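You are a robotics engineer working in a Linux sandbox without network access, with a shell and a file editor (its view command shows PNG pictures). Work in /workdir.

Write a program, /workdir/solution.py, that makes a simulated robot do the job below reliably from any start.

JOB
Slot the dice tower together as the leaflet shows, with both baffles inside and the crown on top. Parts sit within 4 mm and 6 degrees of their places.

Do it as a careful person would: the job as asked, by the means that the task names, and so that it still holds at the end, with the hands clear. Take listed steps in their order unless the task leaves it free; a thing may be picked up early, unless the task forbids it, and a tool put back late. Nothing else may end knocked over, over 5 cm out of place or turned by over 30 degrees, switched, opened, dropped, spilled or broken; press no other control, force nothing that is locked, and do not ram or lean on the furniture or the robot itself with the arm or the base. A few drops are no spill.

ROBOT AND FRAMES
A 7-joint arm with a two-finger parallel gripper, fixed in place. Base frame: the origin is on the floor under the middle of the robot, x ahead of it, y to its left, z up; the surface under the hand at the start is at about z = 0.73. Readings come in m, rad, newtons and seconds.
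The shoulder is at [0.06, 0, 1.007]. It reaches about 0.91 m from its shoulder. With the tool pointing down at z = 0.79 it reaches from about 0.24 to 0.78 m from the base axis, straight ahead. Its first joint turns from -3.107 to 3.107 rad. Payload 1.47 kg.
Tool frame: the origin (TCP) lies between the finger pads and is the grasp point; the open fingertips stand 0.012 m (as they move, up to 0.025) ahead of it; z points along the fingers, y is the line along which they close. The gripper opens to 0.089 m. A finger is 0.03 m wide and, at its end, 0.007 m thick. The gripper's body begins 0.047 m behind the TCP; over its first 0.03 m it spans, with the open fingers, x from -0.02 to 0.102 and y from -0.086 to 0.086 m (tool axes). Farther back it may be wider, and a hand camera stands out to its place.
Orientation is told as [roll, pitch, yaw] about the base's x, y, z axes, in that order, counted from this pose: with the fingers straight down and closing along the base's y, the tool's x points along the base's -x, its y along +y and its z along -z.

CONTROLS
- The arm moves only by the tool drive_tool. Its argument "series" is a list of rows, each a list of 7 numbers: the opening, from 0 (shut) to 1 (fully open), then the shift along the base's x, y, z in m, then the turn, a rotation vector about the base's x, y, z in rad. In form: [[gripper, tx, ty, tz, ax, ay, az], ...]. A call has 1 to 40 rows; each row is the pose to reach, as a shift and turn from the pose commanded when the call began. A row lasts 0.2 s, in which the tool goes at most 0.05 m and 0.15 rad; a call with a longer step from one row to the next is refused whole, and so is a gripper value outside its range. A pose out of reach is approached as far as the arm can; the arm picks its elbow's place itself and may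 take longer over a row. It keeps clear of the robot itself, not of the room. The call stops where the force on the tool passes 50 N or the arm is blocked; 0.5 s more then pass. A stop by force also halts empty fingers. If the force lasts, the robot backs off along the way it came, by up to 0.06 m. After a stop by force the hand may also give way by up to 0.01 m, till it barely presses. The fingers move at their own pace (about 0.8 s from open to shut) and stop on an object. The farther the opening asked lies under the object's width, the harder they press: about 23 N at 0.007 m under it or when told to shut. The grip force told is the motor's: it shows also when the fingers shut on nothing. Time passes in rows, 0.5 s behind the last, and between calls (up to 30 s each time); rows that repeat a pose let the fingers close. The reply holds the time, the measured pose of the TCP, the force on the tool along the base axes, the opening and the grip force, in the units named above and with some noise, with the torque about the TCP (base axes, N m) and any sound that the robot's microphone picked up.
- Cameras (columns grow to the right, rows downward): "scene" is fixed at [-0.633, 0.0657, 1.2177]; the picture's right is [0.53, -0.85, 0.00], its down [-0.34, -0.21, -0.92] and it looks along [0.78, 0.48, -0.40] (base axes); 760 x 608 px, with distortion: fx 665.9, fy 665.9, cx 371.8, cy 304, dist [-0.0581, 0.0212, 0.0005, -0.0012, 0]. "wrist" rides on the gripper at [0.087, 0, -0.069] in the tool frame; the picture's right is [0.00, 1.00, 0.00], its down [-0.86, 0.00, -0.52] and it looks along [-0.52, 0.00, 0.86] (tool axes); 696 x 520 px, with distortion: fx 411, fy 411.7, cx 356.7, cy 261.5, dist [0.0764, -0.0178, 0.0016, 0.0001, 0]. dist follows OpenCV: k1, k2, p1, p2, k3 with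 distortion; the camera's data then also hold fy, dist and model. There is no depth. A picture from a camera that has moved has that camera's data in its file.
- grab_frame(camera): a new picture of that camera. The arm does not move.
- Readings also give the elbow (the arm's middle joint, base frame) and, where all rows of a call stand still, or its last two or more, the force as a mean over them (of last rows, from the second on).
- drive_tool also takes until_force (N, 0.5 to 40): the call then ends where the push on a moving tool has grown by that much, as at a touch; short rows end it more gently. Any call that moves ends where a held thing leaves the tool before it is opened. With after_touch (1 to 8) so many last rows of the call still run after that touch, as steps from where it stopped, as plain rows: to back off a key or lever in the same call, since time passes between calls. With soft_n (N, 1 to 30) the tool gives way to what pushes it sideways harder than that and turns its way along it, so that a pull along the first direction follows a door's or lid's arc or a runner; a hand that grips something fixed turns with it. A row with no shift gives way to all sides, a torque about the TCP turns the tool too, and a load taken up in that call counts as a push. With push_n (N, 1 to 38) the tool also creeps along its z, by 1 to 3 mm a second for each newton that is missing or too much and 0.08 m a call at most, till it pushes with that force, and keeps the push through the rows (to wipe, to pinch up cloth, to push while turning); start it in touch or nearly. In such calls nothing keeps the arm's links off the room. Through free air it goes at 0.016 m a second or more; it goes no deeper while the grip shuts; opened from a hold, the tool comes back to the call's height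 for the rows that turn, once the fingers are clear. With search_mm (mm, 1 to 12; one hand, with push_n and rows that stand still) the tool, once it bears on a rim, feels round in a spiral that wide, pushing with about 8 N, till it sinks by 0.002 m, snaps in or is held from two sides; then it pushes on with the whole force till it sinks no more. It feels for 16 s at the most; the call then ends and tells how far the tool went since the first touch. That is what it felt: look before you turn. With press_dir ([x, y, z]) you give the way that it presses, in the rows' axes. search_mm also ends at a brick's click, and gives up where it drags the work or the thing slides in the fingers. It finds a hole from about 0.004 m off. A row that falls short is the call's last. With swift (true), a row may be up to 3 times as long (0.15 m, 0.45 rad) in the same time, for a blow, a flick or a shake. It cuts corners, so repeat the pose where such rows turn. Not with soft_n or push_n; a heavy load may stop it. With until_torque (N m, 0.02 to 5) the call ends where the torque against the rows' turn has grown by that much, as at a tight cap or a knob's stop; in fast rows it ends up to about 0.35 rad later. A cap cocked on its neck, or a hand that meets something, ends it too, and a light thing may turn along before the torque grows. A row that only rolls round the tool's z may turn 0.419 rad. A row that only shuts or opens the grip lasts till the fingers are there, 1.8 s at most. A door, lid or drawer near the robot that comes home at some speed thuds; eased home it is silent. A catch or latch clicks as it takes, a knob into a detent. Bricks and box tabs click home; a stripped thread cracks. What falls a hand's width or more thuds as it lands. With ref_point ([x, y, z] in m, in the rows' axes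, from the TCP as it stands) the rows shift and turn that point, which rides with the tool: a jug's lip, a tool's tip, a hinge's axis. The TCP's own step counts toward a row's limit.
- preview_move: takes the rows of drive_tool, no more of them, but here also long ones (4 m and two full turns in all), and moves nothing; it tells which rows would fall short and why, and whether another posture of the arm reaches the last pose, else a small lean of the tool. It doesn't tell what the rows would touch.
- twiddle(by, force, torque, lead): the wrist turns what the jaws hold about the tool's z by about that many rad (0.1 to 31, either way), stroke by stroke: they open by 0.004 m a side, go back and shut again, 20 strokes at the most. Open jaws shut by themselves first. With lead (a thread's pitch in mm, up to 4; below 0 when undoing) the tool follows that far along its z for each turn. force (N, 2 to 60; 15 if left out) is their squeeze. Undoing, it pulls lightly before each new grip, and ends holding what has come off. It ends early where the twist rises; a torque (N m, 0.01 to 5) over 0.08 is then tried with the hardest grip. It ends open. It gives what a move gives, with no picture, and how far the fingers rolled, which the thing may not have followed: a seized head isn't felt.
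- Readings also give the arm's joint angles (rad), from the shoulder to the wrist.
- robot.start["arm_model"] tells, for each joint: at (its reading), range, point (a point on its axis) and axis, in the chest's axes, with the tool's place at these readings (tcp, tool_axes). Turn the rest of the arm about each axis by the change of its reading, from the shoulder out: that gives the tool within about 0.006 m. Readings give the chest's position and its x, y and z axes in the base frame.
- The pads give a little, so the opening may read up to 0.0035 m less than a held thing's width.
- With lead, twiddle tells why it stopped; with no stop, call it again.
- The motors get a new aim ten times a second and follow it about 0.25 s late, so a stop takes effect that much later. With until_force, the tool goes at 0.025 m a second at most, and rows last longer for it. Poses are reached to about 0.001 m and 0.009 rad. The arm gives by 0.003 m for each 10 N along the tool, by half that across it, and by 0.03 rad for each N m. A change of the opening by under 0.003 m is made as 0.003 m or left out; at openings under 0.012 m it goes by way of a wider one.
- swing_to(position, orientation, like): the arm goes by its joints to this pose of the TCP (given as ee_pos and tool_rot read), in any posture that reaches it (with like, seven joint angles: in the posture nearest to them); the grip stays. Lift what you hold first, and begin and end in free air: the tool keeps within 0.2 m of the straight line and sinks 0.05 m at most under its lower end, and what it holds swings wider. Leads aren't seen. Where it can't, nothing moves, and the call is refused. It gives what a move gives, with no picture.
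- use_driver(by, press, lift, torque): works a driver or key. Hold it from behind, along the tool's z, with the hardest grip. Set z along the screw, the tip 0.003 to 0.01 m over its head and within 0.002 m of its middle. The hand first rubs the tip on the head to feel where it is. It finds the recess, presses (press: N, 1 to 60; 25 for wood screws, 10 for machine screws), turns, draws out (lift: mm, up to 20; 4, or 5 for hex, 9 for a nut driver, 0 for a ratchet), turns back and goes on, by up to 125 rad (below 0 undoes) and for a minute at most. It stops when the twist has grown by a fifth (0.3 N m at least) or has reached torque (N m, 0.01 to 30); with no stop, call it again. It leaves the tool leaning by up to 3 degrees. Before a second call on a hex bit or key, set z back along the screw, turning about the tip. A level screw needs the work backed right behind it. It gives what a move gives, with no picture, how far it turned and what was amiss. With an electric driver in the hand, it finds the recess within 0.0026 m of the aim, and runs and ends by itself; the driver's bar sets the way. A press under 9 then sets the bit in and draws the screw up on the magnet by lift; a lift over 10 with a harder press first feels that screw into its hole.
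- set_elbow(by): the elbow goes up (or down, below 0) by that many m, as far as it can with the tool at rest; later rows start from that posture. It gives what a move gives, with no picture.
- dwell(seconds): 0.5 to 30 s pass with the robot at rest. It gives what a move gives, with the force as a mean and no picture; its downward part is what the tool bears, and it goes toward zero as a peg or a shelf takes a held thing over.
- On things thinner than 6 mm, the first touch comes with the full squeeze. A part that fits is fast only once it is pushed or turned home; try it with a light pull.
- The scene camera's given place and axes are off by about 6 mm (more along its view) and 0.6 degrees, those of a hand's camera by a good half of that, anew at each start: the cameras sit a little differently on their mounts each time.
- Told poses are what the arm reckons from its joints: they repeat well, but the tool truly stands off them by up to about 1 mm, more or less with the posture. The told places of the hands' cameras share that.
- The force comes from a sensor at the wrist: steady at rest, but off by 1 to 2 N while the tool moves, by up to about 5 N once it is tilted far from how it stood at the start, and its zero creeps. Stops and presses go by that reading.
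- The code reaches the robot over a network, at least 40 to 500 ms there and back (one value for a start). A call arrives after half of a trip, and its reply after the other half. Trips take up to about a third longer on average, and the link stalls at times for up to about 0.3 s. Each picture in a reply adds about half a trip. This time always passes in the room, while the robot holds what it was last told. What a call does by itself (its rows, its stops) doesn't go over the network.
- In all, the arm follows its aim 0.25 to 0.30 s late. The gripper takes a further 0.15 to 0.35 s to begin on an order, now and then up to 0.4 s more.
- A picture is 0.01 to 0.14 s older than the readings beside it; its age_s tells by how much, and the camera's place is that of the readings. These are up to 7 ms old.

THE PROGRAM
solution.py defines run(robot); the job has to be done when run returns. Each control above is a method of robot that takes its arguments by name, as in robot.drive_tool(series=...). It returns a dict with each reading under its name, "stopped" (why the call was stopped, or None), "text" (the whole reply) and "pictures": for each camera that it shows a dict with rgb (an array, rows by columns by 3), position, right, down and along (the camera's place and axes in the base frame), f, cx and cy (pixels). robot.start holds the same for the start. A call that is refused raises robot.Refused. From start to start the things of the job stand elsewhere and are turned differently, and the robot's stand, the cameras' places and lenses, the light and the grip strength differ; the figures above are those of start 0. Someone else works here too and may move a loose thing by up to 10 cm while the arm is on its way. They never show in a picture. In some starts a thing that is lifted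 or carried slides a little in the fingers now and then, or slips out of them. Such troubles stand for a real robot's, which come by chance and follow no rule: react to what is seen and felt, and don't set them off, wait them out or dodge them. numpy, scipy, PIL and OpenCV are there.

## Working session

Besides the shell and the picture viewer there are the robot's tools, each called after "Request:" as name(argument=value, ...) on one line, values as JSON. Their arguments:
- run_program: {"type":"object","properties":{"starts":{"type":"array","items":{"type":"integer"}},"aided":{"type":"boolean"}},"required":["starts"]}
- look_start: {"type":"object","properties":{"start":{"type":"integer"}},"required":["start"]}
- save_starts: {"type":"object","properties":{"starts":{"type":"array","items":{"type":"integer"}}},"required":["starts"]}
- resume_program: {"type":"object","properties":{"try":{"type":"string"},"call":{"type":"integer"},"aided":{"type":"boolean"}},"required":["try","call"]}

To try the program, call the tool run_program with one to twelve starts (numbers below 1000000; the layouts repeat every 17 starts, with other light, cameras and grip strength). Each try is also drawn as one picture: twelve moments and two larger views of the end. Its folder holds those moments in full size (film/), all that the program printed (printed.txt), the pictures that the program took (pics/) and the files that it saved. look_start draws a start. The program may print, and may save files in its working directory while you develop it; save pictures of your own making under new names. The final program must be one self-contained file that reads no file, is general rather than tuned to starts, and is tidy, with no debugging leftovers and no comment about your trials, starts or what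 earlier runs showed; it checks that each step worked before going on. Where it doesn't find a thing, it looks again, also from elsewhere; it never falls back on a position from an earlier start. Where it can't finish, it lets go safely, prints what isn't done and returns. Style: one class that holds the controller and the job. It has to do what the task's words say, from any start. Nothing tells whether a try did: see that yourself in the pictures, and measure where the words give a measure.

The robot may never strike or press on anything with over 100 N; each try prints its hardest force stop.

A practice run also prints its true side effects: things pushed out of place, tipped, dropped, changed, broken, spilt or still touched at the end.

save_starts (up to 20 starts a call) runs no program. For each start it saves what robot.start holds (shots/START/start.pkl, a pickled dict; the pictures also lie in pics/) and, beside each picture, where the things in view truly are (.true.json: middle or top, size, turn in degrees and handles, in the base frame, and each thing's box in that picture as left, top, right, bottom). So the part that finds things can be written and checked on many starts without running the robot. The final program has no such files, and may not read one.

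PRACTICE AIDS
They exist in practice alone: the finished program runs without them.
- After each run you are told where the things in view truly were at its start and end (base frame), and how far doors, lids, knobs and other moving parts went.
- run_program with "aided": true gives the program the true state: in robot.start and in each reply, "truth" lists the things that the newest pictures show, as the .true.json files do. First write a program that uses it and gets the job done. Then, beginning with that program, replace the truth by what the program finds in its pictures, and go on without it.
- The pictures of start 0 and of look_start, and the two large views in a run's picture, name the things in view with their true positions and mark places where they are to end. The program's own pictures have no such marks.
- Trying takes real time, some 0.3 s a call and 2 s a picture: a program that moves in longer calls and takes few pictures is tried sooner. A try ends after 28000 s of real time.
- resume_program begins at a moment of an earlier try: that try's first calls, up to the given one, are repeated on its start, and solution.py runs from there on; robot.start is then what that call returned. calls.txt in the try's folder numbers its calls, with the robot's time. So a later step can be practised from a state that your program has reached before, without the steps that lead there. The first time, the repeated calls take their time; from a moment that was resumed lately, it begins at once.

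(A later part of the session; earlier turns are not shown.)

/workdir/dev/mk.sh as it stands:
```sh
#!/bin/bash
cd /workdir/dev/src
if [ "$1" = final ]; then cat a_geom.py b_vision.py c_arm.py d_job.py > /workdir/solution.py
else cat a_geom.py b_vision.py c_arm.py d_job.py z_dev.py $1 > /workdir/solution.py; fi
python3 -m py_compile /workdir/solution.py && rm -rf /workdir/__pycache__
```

```bash
cd /workdir/dev; cat src/b_vision.py
```

```text
# ---------------------------------------------------------------- vision

def make_view(picture):
    """A picture with its lens and its camera's pose as the robot tells it."""
    told = pose(*np.multiply(picture["position"], 1e3))
    left, _, right = np.linalg.svd(np.array([picture[axis] for axis in ("right", "down", "along")]).T)
    told[:3, :3] = left @ right
    rgb = np.ascontiguousarray(picture["rgb"][..., :3], np.uint8)
    lens = np.array([[picture["f"], 0, picture["cx"]], [0, picture.get("fy", picture["f"]), picture["cy"]],
                     [0, 0, 1]])
    return SimpleNamespace(rgb=rgb, tones=cv2.GaussianBlur(16 * np.sqrt(rgb, dtype=np.float32), None, 0.6),
                           lens=lens, dist=np.array(picture.get("dist", np.zeros(5)), float),
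                           told=told, T=told, tool=None, riders=[])


def project(view, points):
    """The points' pixels, far off the picture for those that the camera doesn't face."""
    local = carry(inv(view.T), points)
    depth = np.maximum(local[..., 2], 1e-3)
    x, y = local[..., 0] / depth, local[..., 1] / depth
    k1, k2, p1, p2, k3 = view.dist
    r2 = np.minimum(x * x + y * y, 2.0)
    gain = 1 + r2 * (k1 + r2 * (k2 + r2 * k3))
    bent = np.stack([x * gain + 2 * p1 * x * y + p2 * (r2 + 2 * x * x),
                     y * gain + 2 * p2 * x * y + p1 * (r2 + 2 * y * y)], -1)
    return np.where(r2[..., None] < 2.0, bent * np.diag(view.lens)[:2] + view.lens[:2, 2], -1e4)


def sights(view, pixels):
    """Unit rays through the pixels, in the camera's frame."""
    flat = cv2.undistortPoints(np.asarray(pixels, float).reshape(-1, 1, 2), view.lens, view.dist)
    rays = np.c_[flat.reshape(-1, 2), np.ones(len(flat))]
    return rays / norm(rays, axis=1, keepdims=True)


def visible(view, points, others=(), border=5):
    """Which points show in the picture, behind neither the hand nor any of the (shape, pose) pairs."""
    pixels = project(view, points)
    seen = (pixels > border).all(1) & (pixels < np.array(view.rgb.shape[1::-1]) - border).all(1)
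    eye = view.T[:3, 3]
    points = points + 0.4 * (eye - points) / norm(eye - points, axis=1, keepdims=True)
    for form, T in [*others, *view.riders]:
        to_local = inv(T)
        starts, end = carry(to_local, points[seen]), carry(to_local, eye)
        seen[seen] = ~np.any([pierced(solid, starts, end) for solid in form.solids], axis=0)
    return seen


def sample(image, pixels):
    pixels = pixels.astype(np.float32)
    return cv2.remap(image, pixels[..., 0], pixels[..., 1], cv2.INTER_LINEAR,
                     borderMode=cv2.BORDER_REPLICATE)


def chroma(rgb):
    """Red over green, and green over blue, whatever the brightness."""
    red, green, blue = np.moveaxis(rgb.astype(np.float32), -1, 0)
    return (red - green) / (red + green + 8), (green - blue) / (green + blue + 8)


def edge_profiles(view, points, tangents, frame, span):
    """Edge strength across each model edge, in half pixels, and how steps of the frame shift the edge."""
    pixels = project(view, points)
    along = project(view, points + 0.1 * tangents) - pixels
    along /= norm(along, axis=1, keepdims=True) + 1e-12
    across = along[:, ::-1] * [-1, 1]
    line = pixels[:, None] + np.arange(-span - 0.5, span + 0.6, 0.5)[:, None] * across[:, None]
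    tones = sum(sample(view.tones, line + shift * along[:, None]) for shift in (-2, -1, 0, 1, 2)) / 5
    strength = norm(tones[:, 2:] - tones[:, :-2], axis=2)
    moved = [project(view, carry(frame @ nudge(0.01 * step) @ inv(frame), points)) for step in np.eye(6)]
    return strength, np.stack([((m - pixels) * across).sum(1) * 100 for m in moved], 1)


def nearest_edges(strength, expected, span):
    """Where each profile has its best peak near the expected offset, and whether it has one."""
    offsets = np.arange(1, strength.shape[1] - 1) / 2 - span
    before, middle, after = strength[:, :-2], strength[:, 1:-1], strength[:, 2:]
    peaks = (middle >= before) & (middle > after) & (middle > 2.0)
    merit = peaks * np.sqrt(middle) * np.exp(-0.5 * ((offsets - expected[:, None]) / 1.2) ** 2)
    best = np.arange(len(merit)), merit.argmax(1)
    bend = np.minimum(before[best] - 2 * middle[best] + after[best], -1e-6)
    return offsets[best[1]] + 0.25 * (before[best] - after[best]) / bend, middle[best] * (merit[best] > 0.05)


def search_step(strength, slopes, spread, span):
    """The step, within about twice the spread, that lays most model edges on picture edges."""
    random = np.random.default_rng(0)
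    keep = random.permutation(len(slopes))[:500]
    merit, slopes = strength[keep] / (strength[keep] + 8), slopes[keep]
    merit[:, [0, -1]] = merit.mean()
    best = np.zeros((1, 6))
    for scale in (1.0, 0.4, 0.15, 0.06):
        steps = np.vstack([best, best[random.integers(len(best), size=2500)]
                           + random.normal(size=(2500, 6)) * spread * scale])
        columns = np.rint(2 * (steps @ slopes.T + span)).astype(int).clip(0, merit.shape[1] - 1)
        scores = merit[np.arange(len(merit)), columns].mean(1)
        scores -= 0.002 * ((steps / (spread + 1e-9)) ** 2).sum(1)
        best = steps[np.argsort(-scores)[:12]]
    return best[0]


def fit(parts, frame, views, spread, others=(), rounds=3):
    """Moves the (shape, pose) parts as one until their edges lie on those of the pictures.

    The spread tells how far they may be off, along and about the frame's axes. Returns the motion,
    the share of visible edge points that found an edge, and the number of visible points.
    """
    spread = np.array(spread, float)
    motion, total, share, count = np.eye(4), np.zeros(6), 0.0, 0
    for round_ in range(rounds):
        placed = [(form, motion @ T) for form, T in parts]
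        points = np.vstack([carry(T, form.points) for form, T in placed])
        tangents = np.vstack([form.tangents @ T[:3, :3].T for form, T in placed])
        span = 40 if round_ == 0 else 6
        data = []
        for view in views:
            rays = points - view.T[:3, 3]
            seen = visible(view, points, [*placed, *others])
            seen &= norm(np.cross(rays, tangents), axis=1) > 0.1 * norm(rays, axis=1)
            if seen.any():
                data.append(edge_profiles(view, points[seen], tangents[seen], motion @ frame, span))
        count = sum(len(slopes) for _, slopes in data)
        if count < 12:
            return SimpleNamespace(motion=np.eye(4), share=0.0, count=count)
        strength, slopes = (np.vstack(column) for column in zip(*data))
        step = search_step(strength, slopes, spread, span) if round_ == 0 else np.zeros(6)
        stiffness = np.diag(2.0 / (spread + 1e-4) ** 2)
        for _ in range(6):
            found, height = nearest_edges(strength, slopes @ step, span)
            weight = height / (height + 6) / (1 + ((found - slopes @ step) / 0.6) ** 2) ** 2
            step = np.linalg.solve(slopes.T * weight @ slopes + stiffness,
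                                   slopes.T * weight @ found - stiffness @ total)
        share = np.mean((np.abs(found - slopes @ step) < 0.8) & (height > 3))
        total += step
        motion = motion @ frame @ nudge(step) @ inv(frame)
    return SimpleNamespace(motion=motion, share=share, count=count)


def hand_eye(views):
    """The camera's true pose in its told frame, from features that several views share."""
    sift, features, pairs = cv2.SIFT_create(2500, contrastThreshold=0.01), [], []
    for view in views:
        keys, marks = sift.detectAndCompute(cv2.cvtColor(view.rgb, cv2.COLOR_RGB2GRAY), None)
        features.append((sights(view, np.array([key.pt for key in keys]) - 0.25), marks))
    for i, j in itertools.combinations(range(len(views)), 2):
        matches = cv2.BFMatcher().knnMatch(features[i][1], features[j][1], k=2)
        good = [(a.queryIdx, a.trainIdx) for a, b in matches if a.distance < 0.75 * b.distance]
        if len(good) >= 8 and apart(views[i].told, views[j].told)[0] > 30:
            first, second = np.array(good).T
            pairs.append([views[i].told, views[j].told, features[i][0][first], features[j][0][second]])

    def meeting(step, told_a, told_b, rays_a, rays_b):
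        A, B = told_a @ nudge(step), told_b @ nudge(step)
        a, b, baseline = rays_a @ A[:3, :3].T, rays_b @ B[:3, :3].T, B[:3, 3] - A[:3, 3]
        normal = np.cross(a, b)
        size = norm(normal, axis=1)
        far_a, far_b = ((np.cross(baseline, ray) * normal).sum(1) / size ** 2 for ray in (b, a))
        miss = normal @ baseline / size / (np.abs(far_a) + np.abs(far_b)) * 2 * views[0].lens[0, 0]
        return miss, A[2, 3] + far_a * a[:, 2]

    def misses(step):
        return np.concatenate([meeting(step, *pair)[0] for pair in pairs] + [step / [9, 9, 9, 1, 1, 1]])

    step = np.zeros(6)
    for limit in (25, 6, 2.5):
        for pair in pairs:
            miss, height = meeting(step, *pair)
            keep = (np.abs(miss) < limit) & (np.abs(height - TABLE - 100) < 140)
            pair[2:] = pair[2][keep], pair[3][keep]
        step = least_squares(misses, step, loss="soft_l1", f_scale=0.5).x
    return nudge(step)


def top_view(views, centre, reach, cell, paint, others=()):
    """The mean of paint(rgb) over the views, on a level grid about the centre; 0 where none sees."""
    axis = np.arange(-reach, reach + 1, cell)
    grid = np.stack([*np.meshgrid(axis, axis), np.zeros((len(axis),) * 2)], -1) + centre
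    total, count = 0.0, 1e-3
    for view in views:
        seen = visible(view, grid.reshape(-1, 3), others).reshape(grid.shape[:2])
        colours = sample(cv2.GaussianBlur(view.rgb, None, 1.5), project(view, grid))
        total, count = total + paint(colours) * seen, count + seen
    return (total / count).astype(np.float32), grid


def distinct(scored, count):
    """The best of the (score, pose) pairs that differ from one another."""
    chosen = []
    for score, T in sorted(scored, key=lambda pair: -pair[0]):
        if all(np.hypot(*apart(T, other)) > 15 for _, other in chosen):
            chosen.append((score, T))
    return chosen[:count]


def best_places(image, grid, pattern, size, yaws, count):
    """Level poses at which pattern(x, y) best matches the top view, the best first."""
    cell = grid[0, 1, 0] - grid[0, 0, 0]
    x, y = np.meshgrid(*[np.arange(-(size // cell), size // cell + 1) * cell] * 2)
    places = []
    for yaw in yaws:
        c, s = np.cos(np.radians(yaw)), np.sin(np.radians(yaw))
        stamp = pattern(c * x + s * y, c * y - s * x).astype(np.float32)
        scores = cv2.filter2D(image, -1, stamp / np.abs(stamp).sum(), borderType=cv2.BORDER_CONSTANT)
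        at = np.unravel_index(scores.argmax(), scores.shape)
        places.append((float(scores[at]), pose(*grid[at], yaw)))
    return distinct(places, count)


def greenness(rgb):
    red, yellow = chroma(rgb)
    return np.clip((yellow - red - 0.07) / 0.04, -1, 1) * (np.abs(red + yellow) < 0.3) * (rgb.max(-1) > 20)


def rectangle(x, y, half_x, half_y):
    return (np.abs(x) < half_x) & (np.abs(y) < half_y)


def contrast(plus, minus):
    return plus / plus.sum() - minus / minus.sum()


def board_pattern(x, y):
    felt = rectangle(x, y, 300, 180) & ~rectangle(np.abs(x) - 215, y + 30, 60, 125)
    return contrast(felt, rectangle(x, y, 330, 210) & ~felt)


def base_pattern(x, y):
    wood = rectangle(x, y, 112, 56) & ~rectangle(x - 53, y, 51, 48)
    return contrast(wood, rectangle(x, y, 128, 72) & ~wood)


def crown_pattern(x, y):
    wood = rectangle(x, y, 53, 50) & ~rectangle(x, y, 45, 42)
    return contrast(wood, rectangle(x, y, 68, 65) & ~rectangle(x, y, 58, 55) | rectangle(x, y, 36, 33))


def likeness(rgb, colour, rack):
    """From -1 to 1: how well the pixels match a colour, which is given as it differs from the racks'."""
    red, yellow, dimmest, brightest = colour
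    off = np.subtract(chroma(rgb), np.add(chroma(rack), [red, yellow]).reshape(2, 1, 1))
    light = rgb.sum(-1) / rack.sum()
    match = 3 - 2 * np.hypot(*off) / (0.035 + 0.3 * np.hypot(red, yellow))
    return np.min([match, 12 * (light - dimmest), 12 * (brightest - light)], axis=0).clip(-1, 1)


def silhouette(view, things):
    """The pixels that the (shape, pose) pairs cover."""
    mask = np.zeros(view.rgb.shape[:2], np.uint8)
    for form, T in things:
        for solid in form.solids:
            pixels = project(view, carry(T, skin([bounds(solid)], 30)))
            pixels = pixels[pixels[:, 0] > -1e4]
            if len(pixels):
                cv2.fillConvexPoly(mask, cv2.convexHull(pixels.round().astype(np.int32)), 1)
    return mask > 0


def likely_poses(form, views, masks, board, count):
    """Poses on and about the board, at any tilt, in which the shape fills out what the masks show.

    A mask is positive where a view shows the thing, negative where it doesn't, and 0 where it can't tell.
    """
    low, cell, size = np.array([-440.0, -320.0, -12.0]), 4.0, np.array([220, 160, 68])
    cells = np.moveaxis(np.indices(size), 0, -1).reshape(size[0], -1, 3) * cell + low
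    total, weight = 0.0, 1.0
    for view, mask in zip(views, masks):
        value = sample(np.pad(mask.astype(np.float32), 1), project(view, carry(board, cells)) + 1)
        total, weight = total + value, weight + np.abs(value)
    volume = np.pad((total / weight).reshape(size), 1, constant_values=-1)
    middle = form.hull.mean(0)
    body = filling(form, 120) - middle
    rim = (filling(form, 600) - middle) * np.where(np.ptp(form.hull, axis=0) > 10, 1.25, 1)
    points = np.vstack([body, rim[~inside(form.solids, rim + middle)][:80]])

    def remoteness(centres):
        return norm((np.abs(centres[..., :2]) - [280, 160]).clip(0), axis=-1) / 400

    def merit(centres, turns):
        at = (points @ turns.as_matrix().transpose(0, 2, 1) + centres[:, None] - low) / cell + 1
        values = volume[tuple(np.moveaxis(np.rint(at).clip(0, size + 1).astype(int), -1, 0))]
        return values[:, :len(body)].mean(1) - 0.5 * values[:, len(body):].mean(1) - remoteness(centres)

    random = np.random.default_rng(0)
    odds = (total / weight - remoteness(cells)).clip(0.01).ravel() ** 5
    centres = cells.reshape(-1, 3)[random.choice(len(odds), 3000, p=odds / odds.sum())]
    angles = random.uniform(0, 360, centres.shape)
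    turns = Rotation.from_euler("ZYX", angles - angles % [1, 90, 90], degrees=True)
    flips = Rotation.from_rotvec([[0, 0, 0], [180, 0, 0], [0, 180, 0], [0, 0, 180], [0, 0, 90]], degrees=True)
    merits = merit(centres, turns)
    for keep, rounds, scale in ((1500, 15, 14), (500, 30, 7), (150, 60, 3), (80, 80, 1.2)):
        best = np.argsort(-merits)[:keep]
        centres, turns, merits = centres[best], turns[best], merits[best]
        for _ in range(rounds):
            steps = random.normal(0, scale, (keep, 6)) * (random.random((keep, 6)) < 0.6)
            moved = centres + steps[:, :3]
            turned = (turns * flips[random.choice(5, keep, p=[0.84, 0.04, 0.04, 0.04, 0.04])]
                      * Rotation.from_rotvec(steps[:, 3:], degrees=True))
            new = merit(moved, turned)
            better = new > merits
            centres[better], turns[better], merits[better] = moved[better], turned[better], new[better]
    poses = [board @ nudge(np.r_[centre, turn.as_rotvec(degrees=True)]) @ pose(*-middle)
             for centre, turn in zip(centres, turns)]
    return distinct(zip(merits, poses), count)
```

```bash
cd /workdir/dev; cp -r src src_035; ./mk.sh; tail -3 ../solution.py
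```

```text
    finally:
        _pickle.dump(dict(pics=_S['pics'],fits=_S['fits'],mount=job.mount,err=job.mount_error),open('fits.pkl','wb'))
        print('cpu %.0f calls %d pics %d'%(_time.process_time()-_S['t0'],_S['n'],_S['pics']))
```

Request:
run_program(starts=[73,74,75,76,77,78,79,80,81,82,83,84])

```text
start 73: the program ran to its end; ended at 782 s after 289 calls; force stops 0; side effects: none; picture: runs/035_start73/film.png
truly, at the start (base frame, m): dice tower base middle [0.057, 0.637, 0.772], turned 0.0 degrees; slotted side wall middle [-0.159, 0.661, 0.844], turned 0.0 degrees; slotted side wall middle [0.271, 0.664, 0.844], turned 0.0 degrees; yellow baffle middle [-0.157, 0.479, 0.76], turned 0.0 degrees; yellow baffle middle [0.273, 0.482, 0.76], turned 0.0 degrees; blue end panel middle [-0.158, 0.591, 0.832], turned 0.0 degrees; red end panel middle [0.272, 0.594, 0.806], turned 0.0 degrees; tower crown middle [0.019, 0.482, 0.755], turned 86.0 degrees; green felt board middle [0.057, 0.582, 0.742], turned 0.0 degrees
truly, at the end (base frame, m): dice tower base middle [0.074, 0.608, 0.772], turned 166.0 degrees; slotted side wall middle [0.118, 0.557, 0.856], turned 166.0 degrees; slotted side wall middle [0.137, 0.633, 0.856], turned 166.0 degrees; yellow baffle middle [0.116, 0.598, 0.839], turned 166.0 degrees; yellow baffle middle [0.139, 0.591, 0.887], turned 166.0 degrees; blue end panel middle [0.161, 0.585, 0.867], turned -14.0 degrees; red end panel middle [0.093, 0.602, 0.893], turned 166.0 degrees; tower crown middle [0.128, 0.595, 0.964], turned 166.0 degrees; green felt board middle [0.057, 0.582, 0.742], turned 0.0 degrees; blue card deck middle [0.408, 0.68, 0.739], turned 4.0 degrees; red mailer left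 inner wall middle [0.427, 0.502, 0.731], turned to 0.0 degrees (shut 90.0, open 0.0); red mailer left wall top middle [0.463, 0.502, 0.731], turned to 0.0 degrees (shut 90.0, open 0.0); red mailer left back ear middle [0.512, 0.594, 0.731], turned to 0.0 degrees (shut 90.0, open 0.0); red mailer left outer wall middle [0.501, 0.502, 0.731], turned to -0.0 degrees (shut 90.0, open 0.0); dice tower leaflet middle [-0.015, 0.898, 0.863], turned 2.0 degrees; red mailer left lid wing middle [0.521, 0.687, 0.731], turned to 0.0 degrees (shut 90.0, open 0.0)
truly, parts that move: red mailer left inner wall turns from 90 (shut) to 0 (open) degrees: 0 at the start, 0 to 0 on the way, 0 at the end; red mailer left wall top turns from 90 (shut) to 0 (open) degrees: 0 at the start, 0 to 0 on the way, 0 at the end; red mailer left outer wall turns from 90 (shut) to 0 (open) degrees: -0 at the start, -0 to -0 on the way, -0 at the end; red mailer left back ear turns from 90 (shut) to 0 (open) degrees: 0 at the start, 0 to 0 on the way, 0 at the end; red mailer left lid wing turns from 90 (shut) to 0 (open) degrees: 0 at the start, 0 to 0 on the way, 0 at the end; red mailer back wall turns from 90 (shut) to 0 (open) degrees: -0 at the start, -0 to -0 on the way, -0 at the end
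The dice tower is complete.
cpu 86 calls 289 pics 90

start 74: the program ran to its end; ended at 718 s after 290 calls; force stops 0; side effects: none; picture: runs/035_start74/film.png
truly, at the start (base frame, m): dice tower base middle [0.053, 0.621, 0.772], turned 166.0 degrees; slotted side wall middle [-0.144, 0.616, 0.844], turned 0.0 degrees; slotted side wall middle [0.286, 0.619, 0.844], turned 0.0 degrees; yellow baffle middle [-0.142, 0.434, 0.76], turned 0.0 degrees; yellow baffle middle [0.288, 0.437, 0.76], turned 0.0 degrees; blue end panel middle [-0.143, 0.546, 0.832], turned 0.0 degrees; red end panel middle [0.287, 0.549, 0.806], turned 0.0 degrees; tower crown middle [0.146, 0.355, 0.755], turned 134.0 degrees; green felt board middle [0.072, 0.537, 0.742], turned 0.0 degrees
truly, at the end (base frame, m): dice tower base middle [0.071, 0.592, 0.772], turned 167.0 degrees; slotted side wall middle [0.115, 0.541, 0.856], turned 167.0 degrees; slotted side wall middle [0.134, 0.617, 0.856], turned 167.0 degrees; yellow baffle middle [0.113, 0.581, 0.839], turned 167.0 degrees; yellow baffle middle [0.136, 0.576, 0.887], turned 167.0 degrees; blue end panel middle [0.159, 0.57, 0.867], turned 167.0 degrees; red end panel middle [0.09, 0.586, 0.893], turned 167.0 degrees; tower crown middle [0.125, 0.578, 0.964], turned 167.0 degrees; dice tower leaflet middle [0.13, 0.849, 0.863], turned -3.0 degrees; green felt board middle [0.072, 0.537, 0.742], turned 0.0 degrees; blue card deck middle [0.458, 0.63, 0.739], turned 4.0 degrees
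truly, parts that move: red mailer left inner wall turns from 90 (shut) to 0 (open) degrees: 0 at the start, 0 to 0 on the way, 0 at the end; red mailer left wall top turns from 90 (shut) to 0 (open) degrees: 0 at the start, 0 to 0 on the way, 0 at the end; red mailer left outer wall turns from 90 (shut) to 0 (open) degrees: -0 at the start, -0 to -0 on the way, -0 at the end; red mailer left lid wing turns from 90 (shut) to 0 (open) degrees: 0 at the start, 0 to 0 on the way, 0 at the end; red mailer left back ear turns from 90 (shut) to 0 (open) degrees: 0 at the start, 0 to 0 on the way, 0 at the end; red mailer left front ear turns from 90 (shut) to 0 (open) degrees: -0 at the start, -0 to -0 on the way, -0 at the end
The dice tower is complete.
cpu 91 calls 290 pics 90

start 75: the program ran to its end; ended at 872 s after 331 calls; force stops 0; side effects: none; picture: runs/035_start75/film.png
truly, at the start (base frame, m): dice tower base middle [0.076, 0.615, 0.772], turned 0.0 degrees; slotted side wall middle [-0.138, 0.642, 0.844], turned 0.0 degrees; slotted side wall middle [0.292, 0.638, 0.844], turned 0.0 degrees; yellow baffle middle [-0.14, 0.46, 0.76], turned 0.0 degrees; yellow baffle middle [0.29, 0.456, 0.76], turned 0.0 degrees; blue end panel middle [-0.139, 0.572, 0.832], turned 0.0 degrees; red end panel middle [0.291, 0.568, 0.806], turned 0.0 degrees; tower crown middle [0.121, 0.473, 0.755], turned -42.0 degrees; green felt board middle [0.076, 0.56, 0.742], turned 0.0 degrees
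truly, at the end (base frame, m): dice tower base middle [0.09, 0.599, 0.772], turned 166.0 degrees; slotted side wall middle [0.134, 0.547, 0.856], turned 166.0 degrees; slotted side wall middle [0.153, 0.624, 0.856], turned 166.0 degrees; yellow baffle middle [0.132, 0.588, 0.839], turned -14.0 degrees; yellow baffle middle [0.155, 0.582, 0.887], turned 166.0 degrees; blue end panel middle [0.177, 0.576, 0.867], turned 166.0 degrees; red end panel middle [0.11, 0.593, 0.893], turned 166.0 degrees; tower crown middle [0.144, 0.586, 0.964], turned 166.0 degrees; green felt board middle [0.076, 0.56, 0.742], turned 0.0 degrees; blue card deck middle [0.458, 0.68, 0.739], turned 4.0 degrees; red mailer left inner wall middle [0.477, 0.502, 0.731], turned to 0.0 degrees (shut 90.0, open 0.0); dice tower leaflet middle [0.014, 0.879, 0.863], turned -5.0 degrees; red mailer left wall top middle [0.513, 0.502, 0.731], turned to 0.0 degrees (shut 90.0, open 0.0); red mailer left back ear middle [0.562, 0.594, 0.731], turned to 0.0 degrees (shut 90.0, open 0.0); red mailer left outer wall middle [0.551, 0.502, 0.731], turned to -0.0 degrees (shut 90.0, open 0.0)
truly, parts that move: red mailer left inner wall turns from 90 (shut) to 0 (open) degrees: 0 at the start, 0 to 0 on the way, 0 at the end; red mailer left wall top turns from 90 (shut) to 0 (open) degrees: 0 at the start, 0 to 0 on the way, 0 at the end; red mailer left outer wall turns from 90 (shut) to 0 (open) degrees: -0 at the start, -0 to -0 on the way, -0 at the end; red mailer left back ear turns from 90 (shut) to 0 (open) degrees: 0 at the start, 0 to 0 on the way, 0 at the end; red mailer left lid wing turns from 90 (shut) to 0 (open) degrees: 0 at the start, 0 to 0 on the way, 0 at the end
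Not done: the upper baffle is 4 mm and 0 degrees off its place
cpu 95 calls 331 pics 101

start 76: the program ran to its end; ended at 790 s after 301 calls; force stops 0; side effects: none; picture: runs/035_start76/film.png
truly, at the start (base frame, m): dice tower base middle [0.083, 0.525, 0.772], turned 107.0 degrees; slotted side wall middle [-0.157, 0.575, 0.844], turned 0.0 degrees; slotted side wall middle [0.273, 0.575, 0.844], turned 0.0 degrees; yellow baffle middle [-0.157, 0.393, 0.76], turned 0.0 degrees; yellow baffle middle [0.273, 0.393, 0.76], turned 0.0 degrees; blue end panel middle [-0.157, 0.505, 0.832], turned 0.0 degrees; red end panel middle [0.273, 0.505, 0.806], turned 0.0 degrees; tower crown middle [0.063, 0.323, 0.755], turned 19.0 degrees; green felt board middle [0.058, 0.495, 0.742], turned 0.0 degrees
truly, at the end (base frame, m): dice tower base middle [0.071, 0.535, 0.772], turned 166.0 degrees; slotted side wall middle [0.115, 0.484, 0.856], turned 166.0 degrees; slotted side wall middle [0.134, 0.56, 0.856], turned 166.0 degrees; yellow baffle middle [0.113, 0.525, 0.839], turned 166.0 degrees; yellow baffle middle [0.136, 0.519, 0.887], turned 166.0 degrees; blue end panel middle [0.158, 0.513, 0.867], turned 166.0 degrees; red end panel middle [0.09, 0.53, 0.893], turned 166.0 degrees; tower crown middle [0.125, 0.522, 0.964], turned 165.0 degrees; green felt board middle [0.058, 0.495, 0.742], turned 0.0 degrees; dice tower leaflet middle [0.17, 0.807, 0.863], turned 1.0 degrees
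truly, parts that move: red mailer left inner wall turns from 90 (shut) to 0 (open) degrees: 0 at the start, 0 to 0 on the way, 0 at the end; red mailer left wall top turns from 90 (shut) to 0 (open) degrees: 0 at the start, 0 to 0 on the way, 0 at the end; red mailer left lid wing turns from 90 (shut) to 0 (open) degrees: 0 at the start, 0 to 0 on the way, 0 at the end; red mailer left back ear turns from 90 (shut) to 0 (open) degrees: 0 at the start, 0 to 0 on the way, 0 at the end; red mailer left outer wall turns from 90 (shut) to 0 (open) degrees: -0 at the start, -0 to -0 on the way, -0 at the end
The dice tower is complete.
cpu 88 calls 301 pics 92

start 77: the program ran to its end; ended at 817 s after 292 calls; force stops 0; side effects: none; picture: runs/035_start77/film.png
truly, at the start (base frame, m): dice tower base middle [0.109, 0.551, 0.772], turned 1.0 degrees; slotted side wall middle [-0.107, 0.571, 0.844], turned 1.0 degrees; slotted side wall middle [0.323, 0.582, 0.844], turned 1.0 degrees; yellow baffle middle [-0.102, 0.389, 0.76], turned 1.0 degrees; yellow baffle middle [0.328, 0.4, 0.76], turned 1.0 degrees; blue end panel middle [-0.105, 0.501, 0.832], turned 1.0 degrees; red end panel middle [0.325, 0.512, 0.806], turned 1.0 degrees; tower crown middle [0.189, 0.377, 0.755], turned 166.0 degrees; green felt board middle [0.11, 0.496, 0.742], turned 1.0 degrees; dice tower leaflet middle [0.071, 0.821, 0.863], turned 1.0 degrees
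truly, at the end (base frame, m): dice tower base middle [0.108, 0.551, 0.772], turned 168.0 degrees; slotted side wall middle [0.154, 0.501, 0.856], turned 168.0 degrees; slotted side wall middle [0.171, 0.577, 0.856], turned 168.0 degrees; yellow baffle middle [0.151, 0.542, 0.839], turned 168.0 degrees; yellow baffle middle [0.174, 0.537, 0.887], turned 168.0 degrees; blue end panel middle [0.196, 0.531, 0.867], turned 167.0 degrees; red end panel middle [0.128, 0.546, 0.893], turned 168.0 degrees; tower crown middle [0.162, 0.54, 0.964], turned 168.0 degrees; green felt board middle [0.11, 0.496, 0.742], turned 1.0 degrees; dice tower leaflet middle [0.071, 0.821, 0.863], turned 1.0 degrees; blue card deck middle [0.508, 0.63, 0.739], turned 4.0 degrees
truly, parts that move: red mailer left inner wall turns from 90 (shut) to 0 (open) degrees: 0 at the start, 0 to 0 on the way, 0 at the end; red mailer left wall top turns from 90 (shut) to 0 (open) degrees: 0 at the start, 0 to 0 on the way, 0 at the end; red mailer left outer wall turns from 90 (shut) to 0 (open) degrees: -0 at the start, -0 to -0 on the way, -0 at the end; red mailer left lid wing turns from 90 (shut) to 0 (open) degrees: 0 at the start, 0 to 0 on the way, 0 at the end; red mailer left back ear turns from 90 (shut) to 0 (open) degrees: 0 at the start, 0 to 0 on the way, 0 at the end; red mailer left front ear turns from 90 (shut) to 0 (open) degrees: -0 at the start, -0 to -0 on the way, -0 at the end
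The dice tower is complete.
cpu 93 calls 292 pics 90

start 78: the program ran to its end; ended at 972 s after 340 calls; force stops 0; side effects: none; picture: runs/035_start78/film.png
truly, at the start (base frame, m): dice tower base middle [0.43, 0.489, 0.772], turned -45.0 degrees; slotted side wall middle [0.296, 0.659, 0.844], turned -45.0 degrees; slotted side wall middle [0.6, 0.355, 0.844], turned -45.0 degrees; yellow baffle middle [0.167, 0.53, 0.76], turned -45.0 degrees; yellow baffle middle [0.471, 0.226, 0.76], turned -45.0 degrees; blue end panel middle [0.246, 0.61, 0.832], turned -45.0 degrees; red end panel middle [0.55, 0.305, 0.806], turned -45.0 degrees; tower crown middle [0.288, 0.29, 0.754], turned -145.0 degrees; red mailer left inner wall middle [0.621, 0.089, 0.731], turned to 0.0 degrees (shut 90.0, open 0.0); red mailer left wall top middle [0.647, 0.063, 0.731], turned to 0.0 degrees (shut 90.0, open 0.0); red mailer left front ear middle [0.617, -0.036, 0.731], turned to -0.0 degrees (shut 90.0, open 0.0); red mailer left outer wall middle [0.674, 0.037, 0.731], turned to -0.0 degrees (shut 90.0, open 0.0); red mailer left back ear middle [0.747, 0.094, 0.731], turned to 0.0 degrees (shut 90.0, open 0.0); blue card deck middle [0.734, 0.228, 0.739], turned -41.0 degrees; red mailer front wall middle [0.702, -0.123, 0.731], turned to 0.0 degrees (shut 90.0, open 0.0)
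truly, at the end (base frame, m): dice tower base middle [0.378, 0.413, 0.772], turned -31.0 degrees; slotted side wall middle [0.35, 0.476, 0.856], turned -31.0 degrees; slotted side wall middle [0.31, 0.408, 0.856], turned -31.0 degrees; yellow baffle middle [0.32, 0.448, 0.887], turned 149.0 degrees; yellow baffle middle [0.34, 0.435, 0.839], turned -31.0 degrees; blue end panel middle [0.3, 0.459, 0.867], turned 149.0 degrees; red end panel middle [0.36, 0.423, 0.893], turned -31.0 degrees; tower crown middle [0.331, 0.442, 0.964], turned 149.0 degrees; green felt board middle [0.391, 0.45, 0.742], turned -45.0 degrees; dice tower leaflet middle [0.612, 0.677, 0.863], turned -47.0 degrees
truly, parts that move: red mailer left inner wall turns from 90 (shut) to 0 (open) degrees: 0 at the start, 0 to 0 on the way, 0 at the end; red mailer left wall top turns from 90 (shut) to 0 (open) degrees: 0 at the start, 0 to 0 on the way, 0 at the end; red mailer left front ear turns from 90 (shut) to 0 (open) degrees: -0 at the start, -0 to -0 on the way, -0 at the end; red mailer left outer wall turns from 90 (shut) to 0 (open) degrees: -0 at the start, -0 to -0 on the way, -0 at the end; red mailer left back ear turns from 90 (shut) to 0 (open) degrees: 0 at the start, 0 to 0 on the way, 0 at the end; red mailer front wall turns from 90 (shut) to 0 (open) degrees: 0 at the start, 0 to 0 on the way, 0 at the end; red mailer left lid wing turns from 90 (shut) to 0 (open) degrees: 0 at the start, 0 to 0 on the way, 0 at the end
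Setback: the base slipped out of the fingers
Setback: the base slipped out of the fingers
The dice tower is complete.
cpu 167 calls 340 pics 111

start 79: the program ran to its end; ended at 907 s after 321 calls; force stops 0; side effects: none; picture: runs/035_start79/film.png
truly, at the start (base frame, m): dice tower base middle [0.12, 0.534, 0.772], turned -2.0 degrees; slotted side wall middle [-0.093, 0.568, 0.844], turned -2.0 degrees; slotted side wall middle [0.336, 0.55, 0.844], turned -2.0 degrees; yellow baffle middle [-0.101, 0.386, 0.76], turned -2.0 degrees; yellow baffle middle [0.329, 0.368, 0.76], turned -2.0 degrees; blue end panel middle [-0.096, 0.498, 0.832], turned -2.0 degrees; red end panel middle [0.333, 0.48, 0.806], turned -2.0 degrees; tower crown middle [0.104, 0.319, 0.755], turned 100.0 degrees; green felt board middle [0.118, 0.479, 0.742], turned -2.0 degrees; red mailer left inner wall middle [0.527, 0.402, 0.731], turned to 0.0 degrees (shut 90.0, open 0.0)
truly, at the end (base frame, m): dice tower base middle [0.117, 0.533, 0.772], turned 164.0 degrees; slotted side wall middle [0.159, 0.48, 0.856], turned 164.0 degrees; slotted side wall middle [0.181, 0.555, 0.856], turned 164.0 degrees; yellow baffle middle [0.158, 0.521, 0.839], turned 164.0 degrees; yellow baffle middle [0.181, 0.514, 0.887], turned 164.0 degrees; blue end panel middle [0.203, 0.508, 0.867], turned 164.0 degrees; red end panel middle [0.136, 0.527, 0.893], turned 164.0 degrees; tower crown middle [0.17, 0.517, 0.964], turned 164.0 degrees; dice tower leaflet middle [0.142, 0.808, 0.863], turned -3.0 degrees; green felt board middle [0.118, 0.479, 0.742], turned -2.0 degrees
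truly, parts that move: red mailer left inner wall turns from 90 (shut) to 0 (open) degrees: 0 at the start, 0 to 0 on the way, 0 at the end; red mailer left wall top turns from 90 (shut) to 0 (open) degrees: 0 at the start, 0 to 0 on the way, 0 at the end; red mailer left outer wall turns from 90 (shut) to 0 (open) degrees: -0 at the start, -0 to -0 on the way, -0 at the end; red mailer left lid wing turns from 90 (shut) to 0 (open) degrees: 0 at the start, 0 to 0 on the way, 0 at the end; red mailer left back ear turns from 90 (shut) to 0 (open) degrees: 0 at the start, 0 to 0 on the way, 0 at the end; red mailer left front ear turns from 90 (shut) to 0 (open) degrees: -0 at the start, -0 to -0 on the way, -0 at the end
Setback: the base isn't where it was
The dice tower is complete.
cpu 133 calls 321 pics 101

start 80: the program ran to its end; ended at 2738 s after 807 calls; force stops 0; side effects: none; picture: runs/035_start80/film.png
truly, at the start (base frame, m): dice tower base middle [0.031, 0.626, 0.772], turned -3.0 degrees; slotted side wall middle [-0.183, 0.661, 0.844], turned -3.0 degrees; slotted side wall middle [0.247, 0.641, 0.844], turned -3.0 degrees; yellow baffle middle [-0.191, 0.479, 0.76], turned -3.0 degrees; yellow baffle middle [0.238, 0.459, 0.76], turned -3.0 degrees; blue end panel middle [-0.186, 0.591, 0.832], turned -3.0 degrees; red end panel middle [0.244, 0.571, 0.806], turned -3.0 degrees; tower crown middle [-0.001, 0.437, 0.755], turned 138.0 degrees; green felt board middle [0.028, 0.571, 0.742], turned -3.0 degrees
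truly, at the end (base frame, m): dice tower base middle [0.045, 0.61, 0.772], turned 178.0 degrees; slotted side wall middle [0.098, 0.568, 0.856], turned 178.0 degrees; slotted side wall middle [0.102, 0.647, 0.856], turned 178.0 degrees; yellow baffle middle [0.088, 0.608, 0.839], turned 178.0 degrees; yellow baffle middle [0.112, 0.606, 0.887], turned 178.0 degrees; blue end panel middle [-0.042, 0.73, 0.742], turned -116.0 degrees; red end panel middle [0.243, 0.571, 0.806], turned -3.0 degrees; tower crown middle [-0.001, 0.437, 0.755], turned 138.0 degrees; green felt board middle [0.028, 0.571, 0.742], turned -3.0 degrees; dice tower leaflet middle [0.045, 0.902, 0.863], turned 4.0 degrees
truly, parts that move: red mailer left inner wall turns from 90 (shut) to 0 (open) degrees: 0 at the start, 0 to 0 on the way, 0 at the end; red mailer left wall top turns from 90 (shut) to 0 (open) degrees: 0 at the start, 0 to 0 on the way, 0 at the end; red mailer left lid wing turns from 90 (shut) to 0 (open) degrees: 0 at the start, 0 to 0 on the way, 0 at the end; red mailer left front ear turns from 90 (shut) to 0 (open) degrees: -0 at the start, -0 to -0 on the way, -0 at the end; red mailer left back ear turns from 90 (shut) to 0 (open) degrees: 0 at the start, 0 to 0 on the way, 0 at the end; red mailer left outer wall turns from 90 (shut) to 0 (open) degrees: -0 at the start, -0 to -0 on the way, -0 at the end
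Setback: the blue end panel slipped out of the fingers
Setback: the blue end panel can't be taken where it lies
Setback: the blue end panel has tipped or turned
Setback: the blue end panel has tipped or turned
Setback: the blue end panel can't be taken where it lies
Setback: the blue end panel has tipped or turned
Setback: the blue end panel has tipped or turned
Setback: the blue end panel has tipped or turned
Setback: the blue end panel can't be taken where it lies
Setback: the blue end panel has tipped or turned
Setback: the blue end panel can't be taken where it lies
Setback: the blue end panel has tipped or turned
Setback: the blue end panel can't be taken where it lies
Setback: the blue end panel has tipped or turned
Not done: the blue end panel isn't set; the red end panel isn't set; the crown isn't set
cpu 614 calls 807 pics 246

start 81: the program ran to its end; ended at 1140 s after 379 calls; force stops 0; side effects: none; picture: runs/035_start81/film.png
truly, at the start (base frame, m): dice tower base middle [0.008, 0.65, 0.772], turned 0.0 degrees; slotted side wall middle [-0.207, 0.675, 0.844], turned 0.0 degrees; slotted side wall middle [0.223, 0.675, 0.844], turned 0.0 degrees; yellow baffle middle [-0.207, 0.493, 0.76], turned 0.0 degrees; yellow baffle middle [0.223, 0.493, 0.76], turned 0.0 degrees; blue end panel middle [-0.207, 0.605, 0.832], turned 0.0 degrees; red end panel middle [0.223, 0.605, 0.806], turned 0.0 degrees; tower crown middle [0.011, 0.456, 0.755], turned 26.0 degrees; green felt board middle [0.008, 0.595, 0.742], turned 0.0 degrees
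truly, at the end (base frame, m): dice tower base middle [0.019, 0.62, 0.772], turned -180.0 degrees; slotted side wall middle [0.074, 0.581, 0.856], turned -180.0 degrees; slotted side wall middle [0.074, 0.659, 0.856], turned -180.0 degrees; yellow baffle middle [0.062, 0.62, 0.839], turned -180.0 degrees; yellow baffle middle [0.086, 0.62, 0.887], turned -180.0 degrees; blue end panel middle [0.109, 0.62, 0.867], turned 0.0 degrees; red end panel middle [0.039, 0.619, 0.893], turned -180.0 degrees; tower crown middle [0.074, 0.62, 0.964], turned -180.0 degrees; green felt board middle [0.008, 0.595, 0.742], turned 0.0 degrees; blue card deck middle [0.408, 0.68, 0.739], turned 4.0 degrees; dice tower leaflet middle [-0.045, 0.9, 0.863], turned 3.0 degrees
truly, parts that move: red mailer left inner wall turns from 90 (shut) to 0 (open) degrees: 0 at the start, 0 to 0 on the way, 0 at the end; red mailer left wall top turns from 90 (shut) to 0 (open) degrees: 0 at the start, 0 to 0 on the way, 0 at the end; red mailer left lid wing turns from 90 (shut) to 0 (open) degrees: 0 at the start, 0 to 0 on the way, 0 at the end; red mailer left outer wall turns from 90 (shut) to 0 (open) degrees: -0 at the start, -0 to -0 on the way, -0 at the end
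Setback: the crown slipped out of the fingers
Setback: the arm was held up on its way
Setback: the crown slipped out of the fingers
The dice tower is complete.
cpu 190 calls 379 pics 119

start 82: the program ran to its end; ended at 743 s after 291 calls; force stops 0; side effects: none; picture: runs/035_start82/film.png
truly, at the start (base frame, m): dice tower base middle [0.078, 0.551, 0.772], turned 8.0 degrees; slotted side wall middle [-0.126, 0.568, 0.844], turned -5.0 degrees; slotted side wall middle [0.302, 0.528, 0.844], turned -5.0 degrees; yellow baffle middle [-0.143, 0.387, 0.76], turned -5.0 degrees; yellow baffle middle [0.285, 0.347, 0.76], turned -5.0 degrees; blue end panel middle [-0.132, 0.499, 0.832], turned -5.0 degrees; red end panel middle [0.296, 0.458, 0.806], turned -5.0 degrees; tower crown middle [0.125, 0.382, 0.755], turned -180.0 degrees; green felt board middle [0.081, 0.469, 0.742], turned -5.0 degrees; red mailer left inner wall middle [0.477, 0.402, 0.731], turned to 0.0 degrees (shut 90.0, open 0.0); blue card deck middle [0.458, 0.58, 0.739], turned 4.0 degrees; red mailer left wall top middle [0.513, 0.402, 0.731], turned to 0.0 degrees (shut 90.0, open 0.0)
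truly, at the end (base frame, m): dice tower base middle [0.084, 0.537, 0.772], turned 175.0 degrees; slotted side wall middle [0.136, 0.493, 0.856], turned 175.0 degrees; slotted side wall middle [0.143, 0.571, 0.856], turned 175.0 degrees; yellow baffle middle [0.127, 0.533, 0.839], turned 175.0 degrees; yellow baffle middle [0.151, 0.531, 0.887], turned 175.0 degrees; blue end panel middle [0.174, 0.529, 0.867], turned 175.0 degrees; red end panel middle [0.105, 0.535, 0.893], turned 175.0 degrees; tower crown middle [0.139, 0.531, 0.964], turned 175.0 degrees; green felt board middle [0.081, 0.469, 0.742], turned -5.0 degrees; blue card deck middle [0.458, 0.58, 0.739], turned 4.0 degrees; dice tower leaflet middle [0.019, 0.821, 0.863], turned -1.0 degrees; red mailer left inner wall middle [0.477, 0.402, 0.731], turned to 0.0 degrees (shut 90.0, open 0.0)
truly, parts that move: red mailer left inner wall turns from 90 (shut) to 0 (open) degrees: 0 at the start, 0 to 0 on the way, 0 at the end; red mailer left wall top turns from 90 (shut) to 0 (open) degrees: 0 at the start, 0 to 0 on the way, 0 at the end; red mailer left outer wall turns from 90 (shut) to 0 (open) degrees: -0 at the start, -0 to -0 on the way, -0 at the end; red mailer left back ear turns from 90 (shut) to 0 (open) degrees: 0 at the start, 0 to 0 on the way, 0 at the end; red mailer left lid wing turns from 90 (shut) to 0 (open) degrees: 0 at the start, 0 to 0 on the way, 0 at the end; red mailer left front ear turns from 90 (shut) to 0 (open) degrees: -0 at the start, -0 to -0 on the way, -0 at the end; red mailer lid turns from 90 (shut) to 0 (open) degrees: -0 at the start, -0 to -0 on the way, -0 at the end
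The dice tower is complete.
cpu 110 calls 291 pics 90

start 83: the program ran to its end; ended at 765 s after 297 calls; force stops 0; side effects: none; picture: runs/035_start83/film.png
truly, at the start (base frame, m): dice tower base middle [0.05, 0.501, 0.772], turned -168.0 degrees; slotted side wall middle [-0.158, 0.539, 0.844], turned -1.0 degrees; slotted side wall middle [0.272, 0.531, 0.844], turned -1.0 degrees; yellow baffle middle [-0.161, 0.357, 0.76], turned -1.0 degrees; yellow baffle middle [0.269, 0.349, 0.76], turned -1.0 degrees; blue end panel middle [-0.159, 0.469, 0.832], turned -1.0 degrees; red end panel middle [0.271, 0.461, 0.806], turned -1.0 degrees; tower crown middle [0.114, 0.326, 0.755], turned 49.0 degrees; red mailer left inner wall middle [0.477, 0.402, 0.731], turned to 0.0 degrees (shut 90.0, open 0.0); red mailer left wall top middle [0.513, 0.402, 0.731], turned to 0.0 degrees (shut 90.0, open 0.0); blue card deck middle [0.458, 0.58, 0.739], turned 4.0 degrees; red mailer left outer wall middle [0.551, 0.402, 0.731], turned to -0.0 degrees (shut 90.0, open 0.0); red mailer left front ear middle [0.562, 0.311, 0.731], turned to -0.0 degrees (shut 90.0, open 0.0); red mailer left back ear middle [0.562, 0.494, 0.731], turned to 0.0 degrees (shut 90.0, open 0.0); green felt board middle [0.056, 0.455, 0.742], turned -1.0 degrees; red mailer left lid wing middle [0.571, 0.587, 0.731], turned to 0.0 degrees (shut 90.0, open 0.0)
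truly, at the end (base frame, m): dice tower base middle [0.07, 0.525, 0.772], turned 165.0 degrees; slotted side wall middle [0.114, 0.473, 0.856], turned 165.0 degrees; slotted side wall middle [0.134, 0.549, 0.856], turned 165.0 degrees; yellow baffle middle [0.112, 0.514, 0.839], turned 165.0 degrees; yellow baffle middle [0.135, 0.508, 0.887], turned 165.0 degrees; blue end panel middle [0.157, 0.501, 0.867], turned 165.0 degrees; red end panel middle [0.09, 0.519, 0.893], turned 165.0 degrees; tower crown middle [0.124, 0.511, 0.964], turned 165.0 degrees; dice tower leaflet middle [0.118, 0.794, 0.863], turned -1.0 degrees; green felt board middle [0.056, 0.455, 0.742], turned -1.0 degrees; blue card deck middle [0.458, 0.58, 0.739], turned 4.0 degrees; red mailer left inner wall middle [0.477, 0.402, 0.731], turned to 0.0 degrees (shut 90.0, open 0.0)
truly, parts that move: red mailer left inner wall turns from 90 (shut) to 0 (open) degrees: 0 at the start, 0 to 0 on the way, 0 at the end; red mailer left wall top turns from 90 (shut) to 0 (open) degrees: 0 at the start, 0 to 0 on the way, 0 at the end; red mailer left outer wall turns from 90 (shut) to 0 (open) degrees: -0 at the start, -0 to -0 on the way, -0 at the end; red mailer left front ear turns from 90 (shut) to 0 (open) degrees: -0 at the start, -0 to -0 on the way, -0 at the end; red mailer left back ear turns from 90 (shut) to 0 (open) degrees: 0 at the start, 0 to 0 on the way, 0 at the end; red mailer left lid wing turns from 90 (shut) to 0 (open) degrees: 0 at the start, 0 to 0 on the way, 0 at the end
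The dice tower is complete.
cpu 95 calls 297 pics 90

start 84: the program ran to its end; ended at 785 s after 299 calls; force stops 0; side effects: none; picture: runs/035_start84/film.png
truly, at the start (base frame, m): dice tower base middle [0.013, 0.531, 0.772], turned 0.0 degrees; slotted side wall middle [-0.202, 0.555, 0.844], turned 0.0 degrees; slotted side wall middle [0.228, 0.556, 0.844], turned 0.0 degrees; yellow baffle middle [-0.202, 0.373, 0.76], turned 0.0 degrees; yellow baffle middle [0.228, 0.374, 0.76], turned 0.0 degrees; blue end panel middle [-0.202, 0.485, 0.832], turned 0.0 degrees; red end panel middle [0.228, 0.486, 0.806], turned 0.0 degrees; tower crown middle [-0.033, 0.395, 0.755], turned -96.0 degrees; green felt board middle [0.013, 0.476, 0.742], turned 0.0 degrees; dice tower leaflet middle [0.018, 0.786, 0.863], turned 2.0 degrees
truly, at the end (base frame, m): dice tower base middle [0.031, 0.544, 0.772], turned 166.0 degrees; slotted side wall middle [0.074, 0.493, 0.856], turned 166.0 degrees; slotted side wall middle [0.094, 0.568, 0.856], turned 166.0 degrees; yellow baffle middle [0.072, 0.534, 0.839], turned 165.0 degrees; yellow baffle middle [0.096, 0.528, 0.887], turned 165.0 degrees; blue end panel middle [0.118, 0.522, 0.867], turned 165.0 degrees; red end panel middle [0.05, 0.539, 0.893], turned 166.0 degrees; tower crown middle [0.084, 0.53, 0.964], turned -14.0 degrees; dice tower leaflet middle [0.018, 0.786, 0.863], turned 2.0 degrees; green felt board middle [0.013, 0.476, 0.742], turned 0.0 degrees; blue card deck middle [0.408, 0.58, 0.739], turned 4.0 degrees; red mailer left inner wall middle [0.427, 0.402, 0.731], turned to 0.0 degrees (shut 90.0, open 0.0)
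truly, parts that move: red mailer left inner wall turns from 90 (shut) to 0 (open) degrees: 0 at the start, 0 to 0 on the way, 0 at the end; red mailer left wall top turns from 90 (shut) to 0 (open) degrees: 0 at the start, 0 to 0 on the way, 0 at the end; red mailer left back ear turns from 90 (shut) to 0 (open) degrees: 0 at the start, 0 to 0 on the way, 0 at the end; red mailer left outer wall turns from 90 (shut) to 0 (open) degrees: -0 at the start, -0 to -0 on the way, -0 at the end; red mailer left lid wing turns from 90 (shut) to 0 (open) degrees: 0 at the start, 0 to 0 on the way, 0 at the end; red mailer left front ear turns from 90 (shut) to 0 (open) degrees: -0 at the start, -0 to -0 on the way, -0 at the end
The dice tower is complete.
cpu 97 calls 299 pics 90
```

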